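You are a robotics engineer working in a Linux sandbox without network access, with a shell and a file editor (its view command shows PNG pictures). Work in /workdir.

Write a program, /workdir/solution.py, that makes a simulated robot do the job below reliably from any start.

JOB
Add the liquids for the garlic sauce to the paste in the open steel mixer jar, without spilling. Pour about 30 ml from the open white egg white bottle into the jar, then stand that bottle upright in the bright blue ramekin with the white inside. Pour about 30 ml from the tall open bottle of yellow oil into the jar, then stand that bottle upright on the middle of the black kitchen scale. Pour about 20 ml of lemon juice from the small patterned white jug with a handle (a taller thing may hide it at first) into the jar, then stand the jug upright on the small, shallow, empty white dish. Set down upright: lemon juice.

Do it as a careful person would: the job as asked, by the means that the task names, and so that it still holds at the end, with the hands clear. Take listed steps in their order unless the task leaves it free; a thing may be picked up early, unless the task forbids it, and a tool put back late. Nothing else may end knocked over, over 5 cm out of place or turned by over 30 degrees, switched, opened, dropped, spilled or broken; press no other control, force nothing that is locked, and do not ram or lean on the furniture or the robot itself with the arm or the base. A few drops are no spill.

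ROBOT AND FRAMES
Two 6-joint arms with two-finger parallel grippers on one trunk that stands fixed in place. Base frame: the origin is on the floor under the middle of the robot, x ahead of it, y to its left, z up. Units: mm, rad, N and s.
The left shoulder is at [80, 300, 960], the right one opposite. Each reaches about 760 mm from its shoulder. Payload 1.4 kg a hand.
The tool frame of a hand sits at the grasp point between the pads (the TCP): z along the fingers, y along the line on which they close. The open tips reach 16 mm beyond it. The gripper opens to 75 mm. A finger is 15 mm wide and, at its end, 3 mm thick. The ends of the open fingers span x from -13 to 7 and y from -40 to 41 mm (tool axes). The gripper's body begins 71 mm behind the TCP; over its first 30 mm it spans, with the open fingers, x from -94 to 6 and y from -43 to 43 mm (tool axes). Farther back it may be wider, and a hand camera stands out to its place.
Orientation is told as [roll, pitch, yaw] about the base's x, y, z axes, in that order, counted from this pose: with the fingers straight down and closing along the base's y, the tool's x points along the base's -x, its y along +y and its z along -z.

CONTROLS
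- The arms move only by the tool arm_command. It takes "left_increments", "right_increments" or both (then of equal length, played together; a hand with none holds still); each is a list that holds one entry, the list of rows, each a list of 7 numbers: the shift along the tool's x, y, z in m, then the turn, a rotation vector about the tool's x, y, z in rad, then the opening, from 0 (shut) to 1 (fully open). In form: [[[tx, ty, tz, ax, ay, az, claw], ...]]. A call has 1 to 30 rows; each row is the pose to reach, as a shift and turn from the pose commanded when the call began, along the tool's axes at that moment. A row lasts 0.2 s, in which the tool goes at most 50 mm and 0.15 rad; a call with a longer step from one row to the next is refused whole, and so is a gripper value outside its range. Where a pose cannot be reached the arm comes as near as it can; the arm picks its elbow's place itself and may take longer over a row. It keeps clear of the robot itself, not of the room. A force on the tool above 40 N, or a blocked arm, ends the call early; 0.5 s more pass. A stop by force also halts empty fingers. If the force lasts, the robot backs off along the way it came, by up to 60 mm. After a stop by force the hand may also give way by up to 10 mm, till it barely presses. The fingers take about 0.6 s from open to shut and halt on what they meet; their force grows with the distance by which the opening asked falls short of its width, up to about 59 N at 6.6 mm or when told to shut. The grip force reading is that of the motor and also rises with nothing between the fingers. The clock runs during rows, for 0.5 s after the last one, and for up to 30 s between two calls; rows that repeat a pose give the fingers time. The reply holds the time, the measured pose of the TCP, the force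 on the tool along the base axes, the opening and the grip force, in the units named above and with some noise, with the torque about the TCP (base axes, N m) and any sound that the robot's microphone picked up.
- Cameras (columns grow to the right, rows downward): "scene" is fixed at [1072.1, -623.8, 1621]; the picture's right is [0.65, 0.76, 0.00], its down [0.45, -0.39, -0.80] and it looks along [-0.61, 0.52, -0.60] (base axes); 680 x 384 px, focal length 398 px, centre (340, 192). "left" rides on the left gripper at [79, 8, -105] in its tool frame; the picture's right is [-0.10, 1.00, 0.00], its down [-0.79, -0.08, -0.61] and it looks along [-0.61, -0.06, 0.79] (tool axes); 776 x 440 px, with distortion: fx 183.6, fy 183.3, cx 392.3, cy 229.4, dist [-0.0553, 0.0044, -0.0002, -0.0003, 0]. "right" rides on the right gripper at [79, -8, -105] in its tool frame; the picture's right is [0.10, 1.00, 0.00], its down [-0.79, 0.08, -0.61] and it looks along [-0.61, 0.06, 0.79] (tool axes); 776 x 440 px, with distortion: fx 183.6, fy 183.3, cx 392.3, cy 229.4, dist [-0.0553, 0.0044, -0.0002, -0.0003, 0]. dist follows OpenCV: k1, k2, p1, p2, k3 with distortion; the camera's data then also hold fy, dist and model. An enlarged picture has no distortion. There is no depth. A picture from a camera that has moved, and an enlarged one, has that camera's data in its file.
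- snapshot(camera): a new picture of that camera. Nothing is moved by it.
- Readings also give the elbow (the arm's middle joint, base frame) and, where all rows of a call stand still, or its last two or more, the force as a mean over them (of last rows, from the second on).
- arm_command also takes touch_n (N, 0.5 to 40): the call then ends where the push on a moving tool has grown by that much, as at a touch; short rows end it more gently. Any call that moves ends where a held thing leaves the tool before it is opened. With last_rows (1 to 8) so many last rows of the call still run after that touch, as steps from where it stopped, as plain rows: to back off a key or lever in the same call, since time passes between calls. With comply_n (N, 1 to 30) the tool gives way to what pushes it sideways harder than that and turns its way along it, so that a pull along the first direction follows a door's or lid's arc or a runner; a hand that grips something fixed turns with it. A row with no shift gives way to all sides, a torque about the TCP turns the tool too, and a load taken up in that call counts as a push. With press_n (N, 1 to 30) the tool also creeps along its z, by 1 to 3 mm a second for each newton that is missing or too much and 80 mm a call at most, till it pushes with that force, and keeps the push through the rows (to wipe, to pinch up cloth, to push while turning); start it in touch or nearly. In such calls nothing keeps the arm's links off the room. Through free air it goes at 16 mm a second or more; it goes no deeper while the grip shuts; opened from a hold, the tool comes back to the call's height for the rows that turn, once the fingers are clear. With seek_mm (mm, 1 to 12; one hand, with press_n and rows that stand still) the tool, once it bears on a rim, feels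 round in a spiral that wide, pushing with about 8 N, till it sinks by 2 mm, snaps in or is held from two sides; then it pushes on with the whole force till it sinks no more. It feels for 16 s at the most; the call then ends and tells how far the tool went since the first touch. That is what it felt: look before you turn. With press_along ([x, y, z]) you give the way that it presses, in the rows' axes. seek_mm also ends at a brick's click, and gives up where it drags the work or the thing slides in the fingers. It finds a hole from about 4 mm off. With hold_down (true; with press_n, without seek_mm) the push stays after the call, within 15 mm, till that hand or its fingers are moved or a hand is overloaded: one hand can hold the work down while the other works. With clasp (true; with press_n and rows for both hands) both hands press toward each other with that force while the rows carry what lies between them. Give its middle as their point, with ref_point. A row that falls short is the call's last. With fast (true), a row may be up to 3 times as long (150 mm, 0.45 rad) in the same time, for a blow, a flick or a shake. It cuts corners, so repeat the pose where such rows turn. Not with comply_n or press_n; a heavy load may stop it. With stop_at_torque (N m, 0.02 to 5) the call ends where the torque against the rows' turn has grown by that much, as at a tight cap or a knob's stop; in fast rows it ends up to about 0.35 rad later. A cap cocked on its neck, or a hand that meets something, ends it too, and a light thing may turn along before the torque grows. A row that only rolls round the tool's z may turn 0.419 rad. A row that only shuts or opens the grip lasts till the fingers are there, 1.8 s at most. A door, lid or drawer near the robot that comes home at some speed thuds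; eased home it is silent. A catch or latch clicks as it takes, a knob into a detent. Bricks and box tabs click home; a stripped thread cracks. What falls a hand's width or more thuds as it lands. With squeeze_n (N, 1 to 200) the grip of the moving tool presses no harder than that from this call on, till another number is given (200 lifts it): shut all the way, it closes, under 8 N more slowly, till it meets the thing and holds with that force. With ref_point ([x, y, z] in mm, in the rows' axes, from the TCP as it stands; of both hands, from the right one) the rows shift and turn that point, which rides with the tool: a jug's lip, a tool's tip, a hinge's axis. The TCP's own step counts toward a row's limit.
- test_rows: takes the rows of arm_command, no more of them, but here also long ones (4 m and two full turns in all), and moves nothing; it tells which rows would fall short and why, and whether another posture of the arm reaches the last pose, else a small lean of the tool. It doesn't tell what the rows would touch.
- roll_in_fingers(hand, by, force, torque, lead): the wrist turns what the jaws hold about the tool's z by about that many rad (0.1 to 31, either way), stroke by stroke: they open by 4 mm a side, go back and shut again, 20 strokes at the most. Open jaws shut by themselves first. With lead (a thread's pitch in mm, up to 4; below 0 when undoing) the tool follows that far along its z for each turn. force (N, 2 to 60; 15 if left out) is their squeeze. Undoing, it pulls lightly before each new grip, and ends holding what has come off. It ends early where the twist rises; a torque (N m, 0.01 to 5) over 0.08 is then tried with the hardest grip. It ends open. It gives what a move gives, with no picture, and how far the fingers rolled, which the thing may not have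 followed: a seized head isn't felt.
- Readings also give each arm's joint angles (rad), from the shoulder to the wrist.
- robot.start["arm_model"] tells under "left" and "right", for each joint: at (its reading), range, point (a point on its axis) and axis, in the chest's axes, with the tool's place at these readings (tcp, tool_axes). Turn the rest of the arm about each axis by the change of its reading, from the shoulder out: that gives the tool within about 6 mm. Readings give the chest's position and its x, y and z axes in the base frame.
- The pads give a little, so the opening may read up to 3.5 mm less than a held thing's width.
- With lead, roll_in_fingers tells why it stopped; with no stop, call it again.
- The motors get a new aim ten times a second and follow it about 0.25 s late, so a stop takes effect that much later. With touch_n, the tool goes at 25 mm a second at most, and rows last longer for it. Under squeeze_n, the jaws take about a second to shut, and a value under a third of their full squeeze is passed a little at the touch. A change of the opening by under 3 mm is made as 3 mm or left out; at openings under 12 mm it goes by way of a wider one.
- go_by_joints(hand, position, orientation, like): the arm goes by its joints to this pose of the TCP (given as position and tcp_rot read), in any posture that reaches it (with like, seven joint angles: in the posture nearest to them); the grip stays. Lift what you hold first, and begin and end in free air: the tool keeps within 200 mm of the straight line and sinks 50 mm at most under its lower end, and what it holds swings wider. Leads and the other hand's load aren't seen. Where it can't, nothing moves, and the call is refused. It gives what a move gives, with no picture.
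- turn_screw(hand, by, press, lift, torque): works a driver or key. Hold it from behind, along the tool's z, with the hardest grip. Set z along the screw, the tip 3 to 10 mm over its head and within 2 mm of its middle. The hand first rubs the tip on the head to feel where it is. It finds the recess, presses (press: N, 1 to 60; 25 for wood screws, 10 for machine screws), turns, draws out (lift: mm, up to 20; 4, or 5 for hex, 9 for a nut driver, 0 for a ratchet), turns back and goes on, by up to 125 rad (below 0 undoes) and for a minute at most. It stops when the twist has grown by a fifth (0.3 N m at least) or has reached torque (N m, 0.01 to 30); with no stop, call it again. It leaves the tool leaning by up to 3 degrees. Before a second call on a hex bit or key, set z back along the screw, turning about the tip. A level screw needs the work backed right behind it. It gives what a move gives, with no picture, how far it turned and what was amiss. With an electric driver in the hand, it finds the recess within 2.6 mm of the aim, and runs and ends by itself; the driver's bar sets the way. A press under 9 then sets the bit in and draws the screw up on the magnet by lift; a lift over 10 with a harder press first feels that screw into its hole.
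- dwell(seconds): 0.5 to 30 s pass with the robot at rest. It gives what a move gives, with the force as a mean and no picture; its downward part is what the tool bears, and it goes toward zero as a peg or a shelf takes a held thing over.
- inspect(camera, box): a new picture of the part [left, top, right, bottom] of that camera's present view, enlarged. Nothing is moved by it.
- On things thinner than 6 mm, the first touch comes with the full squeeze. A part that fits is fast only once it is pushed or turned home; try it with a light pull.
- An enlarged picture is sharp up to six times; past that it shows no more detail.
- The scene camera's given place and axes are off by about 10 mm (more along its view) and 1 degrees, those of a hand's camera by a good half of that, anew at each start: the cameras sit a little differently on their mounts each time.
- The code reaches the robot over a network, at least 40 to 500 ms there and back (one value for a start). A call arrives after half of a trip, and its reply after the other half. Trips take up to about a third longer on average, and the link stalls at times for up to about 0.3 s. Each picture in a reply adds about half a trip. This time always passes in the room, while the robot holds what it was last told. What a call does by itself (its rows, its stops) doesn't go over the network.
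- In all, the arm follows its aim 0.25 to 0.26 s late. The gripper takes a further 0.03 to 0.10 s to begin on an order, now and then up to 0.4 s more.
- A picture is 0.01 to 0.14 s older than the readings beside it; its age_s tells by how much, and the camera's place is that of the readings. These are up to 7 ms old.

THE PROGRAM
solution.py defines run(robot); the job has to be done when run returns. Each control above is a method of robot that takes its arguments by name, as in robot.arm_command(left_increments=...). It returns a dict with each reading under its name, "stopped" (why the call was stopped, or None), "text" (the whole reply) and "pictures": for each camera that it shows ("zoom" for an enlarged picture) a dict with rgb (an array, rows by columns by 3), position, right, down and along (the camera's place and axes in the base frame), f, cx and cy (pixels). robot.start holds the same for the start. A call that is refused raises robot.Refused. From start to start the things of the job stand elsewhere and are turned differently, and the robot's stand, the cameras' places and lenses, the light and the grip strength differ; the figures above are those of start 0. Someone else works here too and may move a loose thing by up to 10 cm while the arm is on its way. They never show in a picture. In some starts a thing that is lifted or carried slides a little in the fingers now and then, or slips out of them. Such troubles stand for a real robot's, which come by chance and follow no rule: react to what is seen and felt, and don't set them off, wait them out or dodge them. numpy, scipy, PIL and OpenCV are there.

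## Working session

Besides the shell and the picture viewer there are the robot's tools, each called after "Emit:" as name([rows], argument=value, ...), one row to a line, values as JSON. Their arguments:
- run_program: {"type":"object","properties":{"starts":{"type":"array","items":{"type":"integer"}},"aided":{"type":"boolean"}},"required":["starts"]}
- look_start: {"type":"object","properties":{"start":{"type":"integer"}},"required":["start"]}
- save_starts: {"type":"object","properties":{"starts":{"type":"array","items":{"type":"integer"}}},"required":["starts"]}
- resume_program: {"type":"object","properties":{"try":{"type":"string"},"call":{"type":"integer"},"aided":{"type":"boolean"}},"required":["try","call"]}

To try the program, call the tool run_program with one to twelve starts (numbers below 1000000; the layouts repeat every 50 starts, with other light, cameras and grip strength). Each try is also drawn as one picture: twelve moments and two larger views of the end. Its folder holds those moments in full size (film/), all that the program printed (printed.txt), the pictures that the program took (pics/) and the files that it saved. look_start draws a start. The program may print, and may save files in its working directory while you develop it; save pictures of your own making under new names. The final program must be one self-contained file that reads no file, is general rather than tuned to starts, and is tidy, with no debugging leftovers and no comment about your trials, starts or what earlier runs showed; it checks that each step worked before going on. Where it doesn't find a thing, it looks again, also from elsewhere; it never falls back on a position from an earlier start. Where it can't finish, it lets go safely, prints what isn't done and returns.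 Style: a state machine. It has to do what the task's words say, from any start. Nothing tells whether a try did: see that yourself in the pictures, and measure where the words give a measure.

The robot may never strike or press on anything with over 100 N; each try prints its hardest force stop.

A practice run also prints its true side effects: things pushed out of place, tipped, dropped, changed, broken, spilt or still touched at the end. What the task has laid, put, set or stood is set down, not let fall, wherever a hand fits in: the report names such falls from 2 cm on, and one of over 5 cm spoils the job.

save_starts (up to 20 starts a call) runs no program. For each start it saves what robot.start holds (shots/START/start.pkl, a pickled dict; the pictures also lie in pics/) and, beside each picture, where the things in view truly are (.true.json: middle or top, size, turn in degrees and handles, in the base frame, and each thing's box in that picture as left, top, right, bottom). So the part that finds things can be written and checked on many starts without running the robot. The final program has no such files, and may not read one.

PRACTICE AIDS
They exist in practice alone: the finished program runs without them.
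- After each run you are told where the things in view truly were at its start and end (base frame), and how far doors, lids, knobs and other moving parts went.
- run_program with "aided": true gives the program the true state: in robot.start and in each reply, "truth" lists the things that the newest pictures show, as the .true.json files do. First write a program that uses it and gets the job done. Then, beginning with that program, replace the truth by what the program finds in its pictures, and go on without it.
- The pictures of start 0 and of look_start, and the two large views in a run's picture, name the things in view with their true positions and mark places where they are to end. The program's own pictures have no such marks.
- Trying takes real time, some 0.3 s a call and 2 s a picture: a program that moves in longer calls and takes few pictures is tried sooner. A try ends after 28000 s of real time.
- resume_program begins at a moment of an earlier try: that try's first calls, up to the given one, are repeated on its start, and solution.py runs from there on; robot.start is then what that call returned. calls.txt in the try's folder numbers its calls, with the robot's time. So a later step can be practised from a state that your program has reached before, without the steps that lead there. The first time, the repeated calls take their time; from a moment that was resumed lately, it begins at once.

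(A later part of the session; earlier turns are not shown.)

```bash
cd /workdir && wc -l src/*.py dev/*.py && cat src/10_geometry.py src/20_shapes.py
```

```text
   155 src/10_geometry.py
   140 src/20_shapes.py
    35 src/25_robot_shape.py
   240 src/30_vision.py
    90 src/35_search.py
   177 src/40_world.py
   160 src/50_rig.py
   274 src/60_plan.py
   125 src/70_pour.py
   245 src/80_job.py
     4 dev/build.py
    24 dev/data.py
    45 dev/expt.py
    39 dev/harness.py
    73 dev/kin.py
    22 dev/mont.py
    19 dev/replay.py
   129 dev/rig.py
    31 dev/run014.py
  1641 dev/sol.py
    48 dev/t_cal.py
    35 dev/t_cal2.py
    16 dev/t_cal3.py
    21 dev/t_cal4.py
    20 dev/t_cal5.py
    17 dev/t_col.py
    14 dev/t_fing.py
    10 dev/t_fing2.py
    21 dev/t_fit.py
    27 dev/t_gauge.py
    17 dev/t_gauge0.py
    18 dev/t_grip.py
     9 dev/t_log.py
    48 dev/t_manh.py
    14 dev/t_map.py
    36 dev/t_plan.py
    21 dev/t_pour.py
    17 dev/t_prof.py
    21 dev/t_prof2.py
    25 dev/t_rect.py
    38 dev/t_res.py
    22 dev/t_sag.py
    15 dev/t_search.py
    22 dev/t_show.py
     7 dev/t_v.py
    12 dev/t_views.py
    13 dev/t_watch.py
    29 dev/util.py
    12 dev/views.py
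  4293 total
import itertools
import math
from dataclasses import dataclass

import cv2
import numpy as np
from scipy.optimize import least_squares
from scipy.spatial import cKDTree
from scipy.spatial.transform import Rotation

# ---------------------------------------------------------------- geometry (mm, rad)

X, Y, Z = np.eye(3)
DEG = math.pi / 180
COUNTER = 900.0


def unit(v):
    return v / np.maximum(np.linalg.norm(v, axis=-1, keepdims=True), 1e-9)


def rot(axis, angle):
    """Rotation matrices about one axis, for any array of angles."""
    cross = np.cross(np.eye(3), axis)
    angle = np.asarray(angle, float)[..., None, None]
    return np.eye(3) + np.sin(angle) * cross + (1 - np.cos(angle)) * (cross @ cross)


def turn(vector):
    return Rotation.from_rotvec(vector).as_matrix()


def turn_of(matrix):
    return Rotation.from_matrix(matrix).as_rotvec()


def pose(R=np.eye(3), p=(0, 0, 0)):
    R, p = np.asarray(R, float), np.asarray(p, float)
    T = np.zeros(np.broadcast_shapes(R.shape[:-2], p.shape[:-1]) + (4, 4))
    T[..., :3, :3], T[..., :3, 3], T[..., 3, 3] = R, p, 1
    return T


def shift(*p):
    return pose(p=p if len(p) == 3 else p[0])


def inv(T):
    back = np.swapaxes(T[..., :3, :3], -1, -2)
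    return pose(back, -(back @ T[..., :3, 3:])[..., 0])


def apply(T, points):
    points = np.asarray(points, float)
    return points @ np.swapaxes(T[..., :3, :3], -1, -2) + (T[..., None, :3, 3] if points.ndim > 1 else T[..., :3, 3])


def nudged(T, delta):
    """T shifted by delta[:3] and turned about its origin by delta[3:], both in base axes."""
    return pose(turn(delta[..., 3:]) @ T[..., :3, :3], T[..., :3, 3] + delta[..., :3])


def difference(A, B):
    """The delta that nudges B onto A."""
    return np.concatenate([A[..., :3, 3] - B[..., :3, 3], turn_of(A[..., :3, :3] @ np.swapaxes(B[..., :3, :3], -1, -2))], -1)


def between(A, B, count=12):
    return nudged(A, np.linspace(0, 1, count)[:, None] * difference(B, A))


def polar(radius, angle, z=0.0):
    return np.stack(np.broadcast_arrays(radius * np.cos(angle), radius * np.sin(angle), z), -1)


def azimuth(v):
    return np.arctan2(v[..., 1], v[..., 0])


def wrap(angle):
    return (angle + math.pi) % (2 * math.pi) - math.pi


def lean(T):
    """The angle between a frame's z and the vertical."""
    return math.acos(np.clip(T[2, 2], -1, 1))


def heading(bearing, dip, roll=0.0):
    """Tool axes with the fingers pointing along a bearing, dipped below level, and the camera underneath."""
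    return rot(Z, bearing) @ rot(Y, math.pi / 2 + np.asarray(dip)) @ rot(Z, roll)


def along(line, step):
    """Evenly spaced points on a polyline, and its direction at each."""
    line = np.asarray(line, float)
    run = np.r_[0, np.cumsum(np.linalg.norm(np.diff(line, axis=0), axis=1))]
    count = max(1, round(run[-1] / step))
    at = (np.arange(count) + 0.5) * run[-1] / count
    points = np.stack([np.interp(at, run, column) for column in line.T], -1)
    return points, unit(np.diff(line, axis=0))[np.searchsorted(run, at) - 1]


# ---------------------------------------------------------------- arm kinematics

SIDE = {'left': 1.0, 'right': -1.0}
UPPER_ARM, FOREARM, FOREARM_BEND, WRIST = 264.0, 252.2, 0.2402, 74.0
WRIST_TO_TCP = np.array([44.0, 0.0, 166.4])
JOINT_RANGE = np.array([[-2.583, 3.019], [-1.536, 2.059], [0.035, 3.054],
                        [-1.536, 1.536], [0.035, 3.107], [-2.059, 2.059]])


def arm_base(hand):
    return np.array([60.0, 300.0 * SIDE[hand], 960.0])


def chain(hand, q):
    """Tool poses and the places of shoulder, elbow, forearm end and wrist for arrays of joint angles."""
    q, side = np.asarray(q, float), SIDE[hand]
    bearing = -side * q[..., 0]
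    pitch = q[..., 1] + q[..., 2] + q[..., 3]
    links = [arm_base(hand) + polar(20.0, bearing)]
    for length, angle in (UPPER_ARM, q[..., 1]), (FOREARM, q[..., 1] + q[..., 2] - FOREARM_BEND), (WRIST, pitch):
        links.append(links[-1] + length * polar(np.sin(angle), bearing, np.cos(angle)))
    R = rot(Z, bearing) @ rot(Y, pitch) @ rot(X, side * (math.pi / 2 - q[..., 4])) @ rot(Z, -side * q[..., 5])
    return pose(R, links[-1] + R @ WRIST_TO_TCP), np.stack(links, -2)


def forward(hand, q):
    return chain(hand, q)[0]


def room_in_range(q):
    return np.minimum(q - JOINT_RANGE[:, 0], JOINT_RANGE[:, 1] - q).min(-1)


def inverse(hand, T):
    """Joint angles for arrays of tool poses, and the angle left to the nearest limit (below 0: out of reach)."""
    side, R = SIDE[hand], T[..., :3, :3]
    wrist = T[..., :3, 3] - R @ WRIST_TO_TCP - arm_base(hand)
    bearing = azimuth(wrist)
    M = rot(Z, -bearing) @ R
    pitch = (np.arctan2(M[..., 0, 2], M[..., 2, 2]) + 0.8) % (2 * math.pi) - 0.8
    out = np.hypot(wrist[..., 0], wrist[..., 1]) - 20 - WRIST * np.sin(pitch)
    up = wrist[..., 2] - WRIST * np.cos(pitch)
    stretch = (out ** 2 + up ** 2 - UPPER_ARM ** 2 - FOREARM ** 2) / (2 * UPPER_ARM * FOREARM)
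    bend = np.arccos(np.clip(stretch, -1, 1))
    shoulder = np.arctan2(out, up) - np.arctan2(FOREARM * np.sin(bend), UPPER_ARM + FOREARM * np.cos(bend))
    elbow = bend + FOREARM_BEND
    q = np.stack([-side * bearing, shoulder, elbow, pitch - shoulder - elbow,
                  math.pi / 2 + side * np.arcsin(np.clip(M[..., 1, 2], -1, 1)),
                  -side * np.arctan2(M[..., 1, 0], M[..., 1, 1])], -1)
    return q, np.minimum(room_in_range(q), bend - 0.25 - np.maximum(stretch - 1, 0))


# ---------------------------------------------------------------- shapes of the things

# A cue is the change of (lightness, redness, yellowness) across an edge, or on a line against both its sides.
ANY, DARKER, LIGHTER, WHITER = (0, 0, 0), (-1, 0, 0), (1, 0, 0), (0.3, 0.3, 0.9)
BLUER, TEAL, YELLOW, BROWN = (-0.3, -0.3, -0.9), (-0.5, -1.0, -0.5), (0, 0.5, 1.0), (-0.7, 0.7, 0.4)


def circle(radius, z, step=9.0):
    return polar(radius, np.linspace(0, 2 * math.pi, max(8, round(2 * math.pi * radius / step)), endpoint=False), z)


def block(*spans, step=14.0):
    """Points on the faces of a box."""
    grid = np.stack(np.meshgrid(*[np.linspace(a, b, 2 + int((b - a) / step)) for a, b in spans]), -1).reshape(-1, 3)
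    return grid[np.any((grid == grid.min(0)) | (grid == grid.max(0)), axis=1)]


class Shape:
    """The outline of a thing in its own frame, z up from the middle of its foot.

    wall:    (radius, z) from foot to top, for a round thing
    outline: (lowest z, highest z, cue) of the stretches of the wall that show as a silhouette
    rings:   (radius, z, cue, width); width 0 is an edge, its cue holding on the side of the thing's middle
    wires:   (polyline, cue, width) fixed in the thing; an edge's cue holds on its left, seen from above
    tubes:   (polyline, radius, cue), such as a handle
    paint:   (colour, radius, z) of surfaces that face a camera
    body:    points on the surface, for a thing that is not round
    """

    def __init__(self, wall, outline=(), rings=(), wires=(), tubes=(), paint=(), body=None):
        self.wall = np.array(wall, float)
        self.outline, self.rings, self.wires, self.tubes, self.paint = outline, rings, wires, tubes, paint
        self.radius, self.height = self.wall.max(0)
        self.round, self.turnable = body is None, len(wires) + len(tubes) > 0
        if self.round:
            body = np.vstack([circle(r, z) for r, z in [self.wall[0], *along(self.wall, 9)[0], self.wall[-1]]])
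        self.span = np.abs(body[:, :2]).max()
        self.parts = [body] + [(along(line, 7)[0][:, None] + radius * np.r_[np.eye(3), -np.eye(3)]).reshape(-1, 3)
                               for line, radius, _ in tubes]

    def radius_at(self, z):
        return np.interp(z, self.wall[:, 1], self.wall[:, 0])

    def hides(self, points, eye, margin=-0.8):
        """Whether the lines from these points to the eye pass through the body."""
        ray = unit(eye - points)
        level = np.maximum(np.hypot(ray[:, 0], ray[:, 1]), 0.2)
        nearest = -(points[:, :2] * ray[:, :2]).sum(1) / level ** 2
        run = nearest[:, None] + np.linspace(-1, 1, 13) * self.radius / level[:, None]
        run = np.clip(run, 2.0, np.linalg.norm(eye - points, axis=1)[:, None])
        x, y, z = np.moveaxis(points[:, None] + run[..., None] * ray[:, None], -1, 0)
        return ((z > -margin) & (z < self.height + margin) & (np.hypot(x, y) < self.radius_at(z) + margin)).any(1)

    def round_edges(self, eye, step):
        bearing = azimuth(eye)
        wall, slope = along(self.wall, step)
        for low, high, cue in self.outline:
            keep = (wall[:, 1] > low) & (wall[:, 1] < high) & (slope[:, 1] > 0.3)
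            (r, z), (dr, dz) = wall[keep].T, slope[keep].T
            cosine = (r + dr / dz * (eye[2] - z)) / max(math.hypot(*eye[:2]), 1.0)
            r, z, dr, dz, cosine = (a[np.abs(cosine) < 0.95] for a in (r, z, dr, dz, cosine))
            for angle in bearing + np.arccos(cosine), bearing - np.arccos(cosine):
                yield polar(r, angle, z), polar(dr, angle, dz), polar(-dz, angle, dr), cue, 0
        for r, z, cue, width in self.rings:
            angle = bearing + np.linspace(0, 2 * math.pi, max(12, round(2 * math.pi * r / step)), endpoint=False)
            points = polar(r, angle, z)
            inward = polar(-0.2, angle, 1.0 if z < self.height / 2 else -1.0) if z < self.height - 4 else polar(-1.0, angle)
            yield points, polar(1.0, angle + math.pi / 2), inward, cue, width

    def turned_edges(self, eye, step):
        for line, cue, width in self.wires:
            points, direction = along(line, step)
            yield points, direction, np.cross(Z, direction), cue, width
        for line, radius, cue in self.tubes:
            points, direction = along(line, step)
            aside = unit(np.cross(direction, eye - points))
            for sign in 1, -1:
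                yield points + sign * radius * aside, direction, -sign * aside, cue, 0

    def edges(self, eye, step, round_part=True, turned_part=True):
        """Rows of [point, direction, inward direction, cue, width] for the edges that an eye there sees."""
        parts = [*(self.round_edges(eye, step) if round_part else ()),
                 *(self.turned_edges(eye, step) if turned_part else ())]
        rows = np.vstack([np.c_[p, d, i, np.tile([*cue, width], (len(p), 1))] for p, d, i, cue, width in parts])
        return rows[~self.hides(rows[:, :3], eye)]


def rounded_rectangle(half_x, half_y, corner, z):
    angle = np.linspace(0, math.pi / 2, 5)
    arcs = [polar(corner, angle + k * math.pi / 2, z) + [sx * (half_x - corner), sy * (half_y - corner), 0]
            for k, (sx, sy) in enumerate([(1, 1), (-1, 1), (-1, -1), (1, -1)])]
    return np.vstack(arcs + [arcs[0][:1]])


def upright_curve(points):
    return [(x, 0, z) for x, z in points]


def spout(radius):
    angle = np.linspace(-0.5, 0.5, 9)
    return polar(radius + 7.0 * np.exp(-(angle / 0.36) ** 2), angle, 79.5)


# The jug's spout points along its x, the jar's handle too; the scale's display lies toward its -x.
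SHAPES = {
    'egg': Shape(
        [(25.5, 0), (28.2, 5), (28.2, 93), (26.5, 99), (15, 119), (15, 138)], [(4, 118, ANY), (124, 138, ANY)],
        [(26, 0.5, ANY, 0), (28.2, 21.4, TEAL, 2), (28.2, 78, TEAL, 2), (16.8, 121.5, TEAL, 3), (14.7, 138, ANY, 0)],
        paint=[('white', 28, 10), ('white', 28, 87), ('white', 21, 109), ('white', 15, 131)]),
    'oil': Shape(
        [(28, 0), (30.8, 6), (30.8, 138), (13.5, 192), (13.5, 218)], [(4, 190, ANY)],
        [(28.5, 0.5, ANY, 0), (31, 44.6, BROWN, 2.5), (31, 110, BROWN, 2.5), (15.2, 201, YELLOW, 3)],
        paint=[('yellow', 30.8, 20), ('yellow', 30.8, 33)]),
    'jug': Shape(
        [(22, 0), (23, 3), (28.7, 22), (29.8, 29), (28.8, 38), (24.9, 55), (23.7, 64), (24.4, 80)], [(2, 70, ANY)],
        [(22.2, 0.5, ANY, 0), (23.5, 79.5, LIGHTER, 2.5)], [(spout(23.5), LIGHTER, 2.5)],
        [(upright_curve([(-28, 66.5), (-38, 69.5), (-50, 65), (-57.5, 54), (-56, 44), (-48, 33), (-38, 23), (-32, 21)]), 4.1, ANY)],
        [('white', 27, 16), ('white', 28, 40), ('white', 23.5, 64)]),
    'jar': Shape(
        [(52.8, 0), (52.8, 18), (55.3, 19), (55.3, 42), (57.5, 45), (59.7, 60), (70, 165), (80, 168), (80, 171)],
        [(1, 41, DARKER), (46, 160, ANY)],
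        [(53, 0, DARKER, 0), (56, 42.6, LIGHTER, 0), (80, 169, ANY, 0), (71.5, 171, ANY, 0)],
        tubes=[(upright_curve([(100, 60), (103, 158)]), 9.0, DARKER), (upright_curve([(78, 156), (96, 156)]), 8.0, DARKER)],
        paint=[('black', 53.5, 10), ('black', 56, 30)]),
    'ramekin': Shape(
        [(42.2, 0), (43.5, 38), (45, 40), (45, 44), (42.7, 46)], [(1, 44, BLUER)],
        [(42, 0, BLUER, 0), (42.7, 46, WHITER, 0)],
        paint=[('blue', 42.5, 10), ('blue', 43.5, 34)]),
    'dish': Shape(
        [(30, 0), (32, 3), (42, 10), (46.5, 20), (47.3, 25), (46, 26)], [(8, 25, ANY)],
        [(47.3, 25, ANY, 0), (42.3, 10.3, ANY, 0)],
        paint=[('white', 0, 10), ('white', 18, 12), ('white', -25, 12)]),
    'scale': Shape(
        [(1, 0), (1, 17)],
        wires=[(rounded_rectangle(110, 85, 18, 17), DARKER, 0),
               (rounded_rectangle(12.7, 30.5, 1, 18) - 85.3 * X, LIGHTER, 0)],
        paint=[('black', r, 18) for r in (-60, -30, 0, 40, 70)], body=block((-110, 110), (-85, 85), (17, 19))),
}
```

```bash
cd /workdir && cat src/25_robot_shape.py src/30_vision.py src/35_search.py
```

```text
# ---------------------------------------------------------------- shape of the robot

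FULL_OPENING = 75.0
# Along a finger: tool z, how far its back reaches in x, and its thickness.
FINGER = np.array([(16, -8, 3), (4, -19, 4.8), (-8, -30, 7.2), (-20, -42, 11.8), (-33, -55, 17), (-46, -85, 22), (-58, -94, 24)], float)


def hand_parts(hand, opening, step=18):
    """Points on the convex parts of a hand, in its tool frame: two fingers, palm, motor and camera."""
    sections = FINGER if step > 12 else np.vstack([FINGER, along(FINGER, step)[0]])
    fingers = [np.array([(x, side * (opening / 2 + y), z) for z, back, thick in sections for y in (0, thick)
                         for x in np.linspace(7, back, 2 + int((7 - back) / step))]) for side in (1, -1)]
    palm = block((-95, 7), (-43, 43), (-87, -62), step=step)
    motor = polar(30.0, np.arange(10)[:, None] * math.pi / 5, np.linspace(-90, -190, 5)).reshape(-1, 3) - 44 * X
    camera = np.vstack([block((74, 103), (-11, 11), (-135, -106)), [(x, 0, -122) for x in range(-10, 75, 14)]])
    return [*fingers, palm, motor, camera + 9 * SIDE[hand] * Y]


def finger_outline(opening):
    """The edges of both fingers that their own camera sees against the room."""
    wires = []
    for side in 1, -1:
        inner = [(back, side * (opening / 2 + 0.03 * (16 - z)), z) for z, back, _ in FINGER[3::-1]]
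        outer = [(7, side * (opening / 2 + thick), z) for z, _, thick in FINGER[:6]]
        wires.append((np.array(inner + [(7, side * opening / 2, 16)] + outer) - [0.5, 0, 4.5], ANY, 0))
    return Shape([(0, 0), (0, 1)], wires=wires)


def link_parts(links):
    """Points round the upper arm, the forearm and the wrist."""
    ball = unit(block((-1, 1), (-1, 1), (-1, 1), step=2))
    return [(np.linspace(a, b, count)[:, None] + radius * ball).reshape(-1, 3)
            for a, b, radius, count in zip(links, links[1:], (45, 40, 36), (9, 9, 3))]


# ---------------------------------------------------------------- pictures

def remap(image, uv):
    flat = uv.reshape(len(uv), -1, 2).astype(np.float32)
    values = cv2.remap(image, flat, None, cv2.INTER_LINEAR, borderMode=cv2.BORDER_REPLICATE)
    return values.reshape(uv.shape[:-1] + image.shape[2:])


def blurred(image, sigma):
    return cv2.GaussianBlur(image, (0, 0), sigma)


class View:
    """A picture with the pose of its camera, as told and as corrected, and each arm's joint angles and opening."""

    def __init__(self, picture, camera, postures):
        self.camera, self.postures, self.rgb = camera, postures, np.asarray(picture['rgb'])
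        self.level, self.fingers, self.age = None, None, picture.get('age_s', 0.0)
        self.focal = np.array([picture['f'], picture.get('fy') or picture['f']], float)
        self.centre = np.array([picture['cx'], picture['cy']], float)
        self.dist = picture.get('dist')
        axes = np.array([picture['right'], picture['down'], picture['along']]).T
        self.pose = self.told = pose(turn(turn_of(axes)), picture['position'])
        self.size = np.array(self.rgb.shape[1::-1])
        red, green, blue = np.moveaxis(np.log(self.rgb.astype(np.float32) + 24), -1, 0)
        self.tones = np.dstack([(red + green + blue) / 3, red - green, (red + green) / 2 - blue])
        self.kept = {}
        self.screen([])

    @property
    def eye(self):
        return self.pose[:3, 3]

    def distortion(self, x, y):
        k1, k2, p1, p2, k3 = self.dist
        r2 = x * x + y * y
        gain = r2 * (k1 + r2 * (k2 + r2 * k3))
        return np.stack([x * gain + 2 * p1 * x * y + p2 * (r2 + 2 * x * x),
                         y * gain + 2 * p2 * x * y + p1 * (r2 + 2 * y * y)], -1)

    def pixels_of_local(self, local):
        xy = np.clip(local[..., :2] / np.maximum(local[..., 2:], 1.0), -6, 6)
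        if self.dist is not None:
            xy = xy + self.distortion(xy[..., 0], xy[..., 1])
        return self.centre + self.focal * xy

    def pixels(self, points):
        return self.pixels_of_local((points - self.eye) @ self.pose[:3, :3])

    def rays(self, uv):
        """Unit rays through pixels, in the camera's axes."""
        xy = seen = (uv - self.centre) / self.focal
        for _ in range(0 if self.dist is None else 20):
            xy = seen - self.distortion(xy[..., 0], xy[..., 1])
        return unit(np.concatenate([xy, np.ones_like(xy[..., :1])], -1))

    def pixels_per_mm(self, point):
        across = np.linalg.svd((point - self.eye)[None])[2][1:]
        return max(0.1, np.linalg.norm(self.pixels(point + across) - self.pixels(point), axis=1).mean())

    def screen(self, bodies):
        """Note how far the view is free, given the convex bodies that stand in it."""
        self.depth = np.full(self.rgb.shape[:2], np.inf, np.float32)
        bodies = [(points - self.eye) @ self.pose[:3, :3] for points in bodies]
        for distance, local in sorted(((np.linalg.norm(b.mean(0)), b) for b in bodies), key=lambda pair: -pair[0]):
            ahead = local[local[:, 2] > 0.3 * np.linalg.norm(local, axis=1)]
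            if len(ahead) > 2:
                cv2.fillConvexPoly(self.depth, cv2.convexHull(self.pixels_of_local(ahead).astype(np.int32)), float(distance))

    def cell_of(self, uv):
        column, row = np.moveaxis(np.clip(uv + 0.5, 0, self.size - 1).astype(int), -1, 0)
        return row, column

    def shows(self, points, uv=None):
        uv = self.pixels(points) if uv is None else uv
        inside = ((uv > 2) & (uv < self.size - 3)).all(-1)
        return inside & (self.depth[self.cell_of(uv)] > np.linalg.norm(points - self.eye, axis=-1))

    def sample(self, uv, sigma):
        """The tones at these pixels, smoothed."""
        flat, margin = uv.reshape(-1, 2), 3 * sigma + 2
        low = np.clip(flat.min(0) - margin, 0, self.size - 2).astype(int)
        high = np.clip(flat.max(0) + margin, low + 2, self.size).astype(int)
        return remap(blurred(self.tones[low[1]:high[1], low[0]:high[0]], sigma), uv - low)

    def edge_map(self, tolerance, stride):
        """How clearly an edge of each of eight directions passes each pixel, over what clutter would give, in percent."""
        soft = blurred(self.tones, max(0.7, tolerance / 3)) * np.float32([1, 1.3, 1.3])
        gx, gy = (cv2.Sobel(soft, -1, dx, 1 - dx, scale=0.125) for dx in (1, 0))
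        xx, yy, xy = (np.einsum('ijk,ijk->ij', a, b) for a, b in ((gx, gx), (gy, gy), (gx, gy)))
        size, angle = np.sqrt(np.hypot(xx - yy, 2 * xy)), np.arctan2(2 * xy, xx - yy) / 2
        grid = np.dstack(np.meshgrid(*(np.arange(n, dtype=np.float32) for n in self.size)))
        step = np.dstack([np.cos(angle), np.sin(angle)])
        crest = (size >= remap(size, grid + step)) & (size > remap(size, grid - step))
        strength = crest * size ** 2 / (size ** 2 + np.float32(0.014) ** 2)
        layers = []
        for k in range(8):
            layer = strength * np.exp(5 * (np.cos(2 * angle - np.float32(k * math.pi / 4)) - 1))
            near = np.minimum(blurred(layer, tolerance) * (2.5 * tolerance), 1)
            layers.append((near - 0.7 * cv2.blur(near, (int(9 * tolerance),) * 2))[::stride, ::stride])
        return (100 * np.dstack(layers) - 8).astype(np.int8)

    def edge_support(self, points, normals, tolerance):
        grade = int(np.clip(round(math.log(tolerance / 1.3, 1.7)), 0, 3))
        stride = max(grade, 1)
        if grade not in self.kept:
            self.kept[grade] = self.edge_map(1.3 * 1.7 ** grade, stride)
        uv, layer = self.pixels(points), np.round(azimuth(normals) * 8 / math.pi).astype(int) % 8
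        row, column = self.cell_of(uv + (stride - 1) / 2)
        return self.kept[grade][row // stride, column // stride, layer] * self.shows(points, uv) / 100

    def normals(self, points, directions, inwards):
        """The pixels of edge points and the unit normals there, pointing to the cue's side."""
        uv = self.pixels(points)
        tangent = self.pixels(points + 0.5 * directions) - uv
        normal = unit(np.stack([-tangent[..., 1], tangent[..., 0]], -1))
        flip = ((self.pixels(points + 0.5 * inwards) - uv) * normal).sum(-1, keepdims=True) < 0
        return uv, np.where(flip, -normal, normal)


def level_with_room(view, reach):
    """The camera's true axes, as the room's straight lines tell them, and their information matrix."""
    grey = (np.sqrt(cv2.cvtColor(view.rgb, cv2.COLOR_RGB2GRAY) / 255.0) * 255).astype(np.uint8)
    found = cv2.createLineSegmentDetector(cv2.LSD_REFINE_STD, 0.8, 0.6, 1.0).detect(grey)[0]
    lines = np.zeros((0, 2, 2)) if found is None else found.reshape(-1, 2, 2).astype(float)
    lines = lines[(np.linalg.norm(lines[:, 0] - lines[:, 1], axis=1) > 12) & np.isinf(view.depth[view.cell_of(lines.mean(1))])]
    length = np.linalg.norm(lines[:, 0] - lines[:, 1], axis=1)
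    ends = view.rays(lines) @ view.pose[:3, :3].T
    planes = unit(np.cross(ends[:, 0], ends[:, 1]))
    noise = (0.004 + 0.35 / length)[:, None] * np.sqrt(np.maximum(1 - unit(ends.sum(1)) ** 2, 0.02))
    steps = np.arange(-reach, reach + 1e-6, 1.1 * DEG)
    trials = turn(np.stack(np.meshgrid(steps, steps, steps), -1).reshape(-1, 3)).astype(np.float32)
    misfit = (planes.astype(np.float32) @ trials.transpose(0, 2, 1)) ** 2 / (noise ** 2 + 0.008 ** 2).astype(np.float32)
    R = trials[np.argmax(np.exp(-0.5 * misfit.min(2)) @ length)].astype(float)
    for k in range(12):
        turned, spread = planes @ R.T, np.hypot(noise, 0.008 * 0.6 ** k)
        axis = np.abs(turned / spread).argmin(1)
        spread = spread[np.arange(len(axis)), axis]
        error = turned[np.arange(len(axis)), axis] / spread
        slope = np.cross(turned, np.eye(3)[axis]) / spread[:, None]
        weighted = slope.T * np.exp(-0.5 * (error / 1.5) ** 2)
        information = weighted @ slope + np.eye(3) / 0.1 ** 2
        R = turn(-np.linalg.solve(information, weighted @ error)) @ R
    return turn(turn_of(R)) @ view.pose[:3, :3], information


# ---------------------------------------------------------------- fitting shapes to pictures

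WINDOW = 9


def edge_peaks(view, uv, normals, cues, widths, spacing):
    """Strength and place (in steps of spacing) of the edges met along each normal."""
    margin = 4
    steps = np.arange(-WINDOW - margin - 1, WINDOW + margin + 2)
    tangents = normals[:, ::-1] * [1, -1]
    grid = (uv[:, None, None] + spacing * (steps[:, None, None] * normals[:, None, None]
                                           + np.array([-1.5, 0, 1.5])[:, None] * tangents[:, None, None]))
    samples = view.sample(grid, max(0.6, 0.5 * spacing))
    profile, middle = samples.mean(2), np.arange(margin, len(steps) - margin)
    change = profile[:, middle + 1] - profile[:, middle - 1]
    edge = np.where(cues.any(1)[:, None], (change * cues[:, None]).sum(2), np.linalg.norm(change, axis=2))
    gap = np.clip(np.round(widths / spacing + 1), 2, margin).astype(int)[:, None]
    tone, rows = (profile * cues[:, None]).sum(2), np.arange(len(uv))[:, None]
    before, after = tone[:, middle] - tone[rows, middle - gap], tone[:, middle] - tone[rows, middle + gap]
    line = np.where(np.minimum(before, after) > -0.3 * np.maximum(before, after), (before + after) / 2, 0)
    response = np.maximum(np.where(widths[:, None] > 0, line, edge), 0)
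    lengthwise = np.linalg.norm(samples[:, middle, 2] - samples[:, middle, 0], axis=2)
    strength = response ** 2 / (response ** 2 + 1.5 * lengthwise ** 2 + 0.03 ** 2)
    strength *= 0.7 + 0.3 * response / np.maximum(response.max(1, keepdims=True), 1e-6)
    low, mid, high = response[:, :-2], response[:, 1:-1], response[:, 2:]
    place = np.arange(-WINDOW, WINDOW + 1) + np.clip((high - low) / np.maximum(4 * mid - 2 * low - 2 * high, 1e-6), -0.5, 0.5)
    return strength[:, 1:-1] * ((mid >= low) & (mid > high)), place


def weight_of(information, slack):
    """The matrix that scales an error to standard deviations, allowing for some slack besides."""
    slack = np.asarray(slack, float)
    size, axes = np.linalg.eigh(information * np.outer(slack, slack))
    size = np.maximum(size, 0)
    return np.sqrt(size / (1 + size))[:, None] * axes.T / slack


class Match:
    """A shape fitted to one view: its pose, how well its edges agree, the share in sight, and its information."""

    def __init__(self, view, found, score=0.0, seen=0.0, information=np.zeros((6, 6))):
        self.view, self.score, self.seen = view, score, seen
        self.local = inv(view.pose) @ found
        self.weight = weight_of(information, [1.5, 1.5, 1.5, 0.5 * DEG, 0.5 * DEG, 2 * DEG])

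    @property
    def pose(self):
        return self.view.pose @ self.local


def best_shift(strength, slopes, prior):
    """The step, over a grid of the three best told directions, that lays most edges on peaks."""
    whiten = np.linalg.cholesky(np.linalg.inv(prior))
    _, size, axes = np.linalg.svd(slopes @ whiten, full_matrices=False)
    size = size[:3] / math.sqrt(len(slopes))
    counts = np.minimum(np.round(2.5 * size / 0.7), [9, 9, 4])
    grid = np.stack(np.meshgrid(*[np.arange(-n, n + 1) * 0.7 / s for n, s in zip(counts, size)]), -1).reshape(-1, 3)
    trials = grid @ axes[:3] @ whiten.T
    wide = np.pad(strength, ((0, 0), (2, 2)))
    wide = np.maximum(wide, 0.75 * np.maximum(np.roll(wide, 1, 1), np.roll(wide, -1, 1)))
    index = np.clip(np.round(trials @ slopes.T).astype(int) + WINDOW + 2, 0, wide.shape[1] - 1)
    return trials[np.argmax(wide[np.arange(len(slopes)), index].mean(1) - 0.008 * (grid ** 2).sum(1))]


def fit(view, shape, start, spread, reach=10.0, turned_part=True):
    """Fit a shape's edges to a view. spread: how far each of the six freedoms may be off; reach: mm to search."""
    prior = np.diag(1 / np.maximum(spread, 1e-4) ** 2)
    scale = view.pixels_per_mm(apply(start, [0, 0, shape.height / 2]))
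    finest = max(1.0, 0.55 * scale)
    T = start
    for level, spacing in enumerate(np.geomspace(max(finest, reach * scale / (WINDOW - 2)), finest, 3)):
        rows = shape.edges(apply(inv(T), view.eye), max(2.5, 3.0 / scale), turned_part=turned_part)
        points = apply(T, rows[:, :3])
        uv, normals = view.normals(points, rows[:, 3:6] @ T[:3, :3].T, rows[:, 6:9] @ T[:3, :3].T)
        keep = view.shows(points, uv)
        if keep.sum() < 12:
            return Match(view, start)
        rows, points, uv, normals = rows[keep], points[keep], uv[keep], normals[keep]
        strength, place = edge_peaks(view, uv, normals, rows[:, 9:12], rows[:, 12] * scale, spacing)
        slopes = np.stack([((view.pixels(points + 0.1 * axis) - uv) * normals).sum(1) for axis in (X, Y, Z)], 1) * 10 / spacing
        slopes = np.c_[slopes, np.cross(points - T[:3, 3], slopes)]
        step = best_shift(strength, slopes, prior) if level == 0 else np.zeros(6)
        noise = max(2.0, math.sqrt(len(rows) / 25))
        for sigma in 1.8, 1.4, 1.1, 0.9, 0.9:
            error = place - (slopes @ step)[:, None]
            weights = strength * np.exp(-0.5 * (error / sigma) ** 2)
            pick = np.arange(len(rows)), weights.argmax(1)
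            weighted = slopes.T * weights[pick] / (0.4 * noise) ** 2
            information = weighted @ slopes
            step = step + np.linalg.solve(information + prior, weighted @ error[pick] - prior @ (difference(T, start) + step))
        T = nudged(T, step)
    return Match(view, T, weights[pick].mean(), keep.mean(), information)


# ---------------------------------------------------------------- searching the counter

# Tones against the counter's own: their mean, their spread, and how much finding them speaks for a thing.
COLOURS = {'white': ((-0.2, 0, 0), (0.45, 0.07, 0.12), 0.0), 'black': ((-1.25, 0.02, 0), (0.45, 0.08, 0.13), 0.7),
           'yellow': ((-0.5, 0.09, 0.42), (0.4, 0.09, 0.2), 0.7), 'blue': ((-0.95, -0.17, -0.42), (0.4, 0.13, 0.17), 0.7)}
CELL = 6.0
WORKTOP = np.stack(np.meshgrid(np.arange(270, 840, CELL), np.arange(-560, 560, CELL), [COUNTER], indexing='ij'), -1)[:, :, 0]
# How far a shape may be moved to fit a view: shifts in mm, turns in rad.
ROUGHLY = np.array([9, 9, 6, 0.4 * DEG, 0.4 * DEG, 0])
CLOSELY = np.array([4, 4, 2.5, 0.3 * DEG, 0.3 * DEG, 0])
NEARBY = np.array([6, 6, 2.5, 0.4 * DEG, 0.4 * DEG, 0])
IN_FINGERS = np.array([5, 5, 5, 3 * DEG, 3 * DEG, 0])
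TURNING = np.array([0, 0, 0, 0, 0, 5 * DEG])


def counter_tone(view):
    if 'counter' not in view.kept:
        points = WORKTOP[::3, ::3].reshape(-1, 3)
        tones = view.sample(view.pixels(points), 1.0)[view.shows(points)]
        view.kept['counter'] = np.median(tones[tones[:, 0] >= np.median(tones[:, 0])], 0) if len(tones) else np.array([5.4, 0, 0])
    return view.kept['counter']


def colour_support(view, shape, places):
    """Whether a view has the thing's colours where it would show them, standing at each of these places."""
    total = np.zeros(len(places))
    for colour, radius, z in shape.paint:
        points = places + polar(radius, azimuth(view.eye - places), z)
        uv, (mean, spread, worth) = view.pixels(points), COLOURS[colour]
        misfit = ((view.sample(uv, 1.4) - counter_tone(view) - mean) / spread) ** 2
        total += np.minimum(2 * np.exp(-0.25 * misfit.sum(1)) - 1.2, worth) * view.shows(points, uv)
    return total / len(shape.paint)


def prospect(view, shape, places, yaw):
    """How well a view's edges agree with the thing standing at each of these places."""
    score, R = np.zeros(len(places)), rot(Z, yaw)
    tiles = np.floor(places[:, :2] / 130) @ [100, 1]
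    in_sight = view.shows(places + Z * shape.height / 4) | view.shows(places + Z * shape.height)
    for tile in np.unique(tiles[in_sight]):
        inside = (tiles == tile) & in_sight
        middle = places[inside].mean(0)
        rows = shape.edges((view.eye - middle) @ R, (shape.span + shape.height / 3) / 6, turned_part=not shape.round)
        points = rows[:, :3] @ R.T
        normals = view.normals(middle + points, rows[:, 3:6] @ R.T, rows[:, 6:9] @ R.T)[1]
        tolerance = (3.0 if shape.round else 5.0) * view.pixels_per_mm(middle)
        score[inside] = view.edge_support(places[inside, None] + points, normals, tolerance).mean(1)
    return score


def turn_support(view, shape, T, angles):
    """How well a view agrees with the thing's handle, spout or display at each of these turns."""
    blocks = []
    for k, turned in enumerate(T @ pose(rot(Z, angles))):
        rows = shape.edges(apply(inv(turned), view.eye), 4.0, round_part=False)
        vectors = (rows[:, :9].reshape(-1, 3, 3) @ turned[:3, :3].T).reshape(-1, 9)
        blocks.append(np.c_[vectors, rows[:, 9:], np.full(len(rows), k)])
    rows = np.vstack(blocks)
    rows[:, :3] += T[:3, 3]
    rows = rows[view.shows(rows[:, :3])]
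    if not len(rows):
        return np.zeros(len(angles))
    scale = view.pixels_per_mm(T[:3, 3])
    uv, normals = view.normals(rows[:, :3], rows[:, 3:6], rows[:, 6:9])
    strength, place = edge_peaks(view, uv, normals, rows[:, 9:12], rows[:, 12] * scale, max(1.0, 1.3 * scale))
    support = (strength * np.exp(-0.5 * (place / 1.3) ** 2)).max(1)
    return np.bincount(rows[:, 13].astype(int), support - 0.3, len(angles))


def likely_poses(views, shape, allowed, blur, count):
    """The best poses for a thing, each as a list with the pose within blur cells that each view likes best."""
    window = np.ones((2 * blur + 1,) * 2, np.uint8)
    colours = np.full((len(views),) + allowed.shape, -1, np.float32)
    colours[:, allowed] = [0.25 * colour_support(view, shape, WORKTOP[allowed]) for view in views]
    yaws = np.arange(1 if shape.round else 18) * 10 * DEG
    if not shape.round:
        allowed = allowed & (colours.sum(0) >= np.sort(colours.sum(0), None)[-1500])
    maps = np.repeat(colours[None], len(yaws), 0)
    maps[:, :, allowed] += [[prospect(view, shape, WORKTOP[allowed], yaw) for view in views] for yaw in yaws]
    total = np.array([sum(cv2.dilate(layer, window) + 0.3 * layer for layer in layers) for layers in maps])
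    total[:, ~allowed] = -np.inf
    for _ in range(count):
        k, i, j = np.unravel_index(np.argmax(total), total.shape)
        near = np.s_[max(i - blur, 0):i + blur + 1, max(j - blur, 0):j + blur + 1]
        cells = WORKTOP[near].reshape(-1, 3)
        cost = 0.004 * np.linalg.norm(cells - WORKTOP[i, j], axis=1)
        yield [pose(rot(Z, yaws[k]), cells[np.argmax(layer[near].ravel() - cost)]) for layer in maps[k]]
        total[:, np.linalg.norm(WORKTOP - WORKTOP[i, j], axis=2) < shape.span] = -np.inf
```

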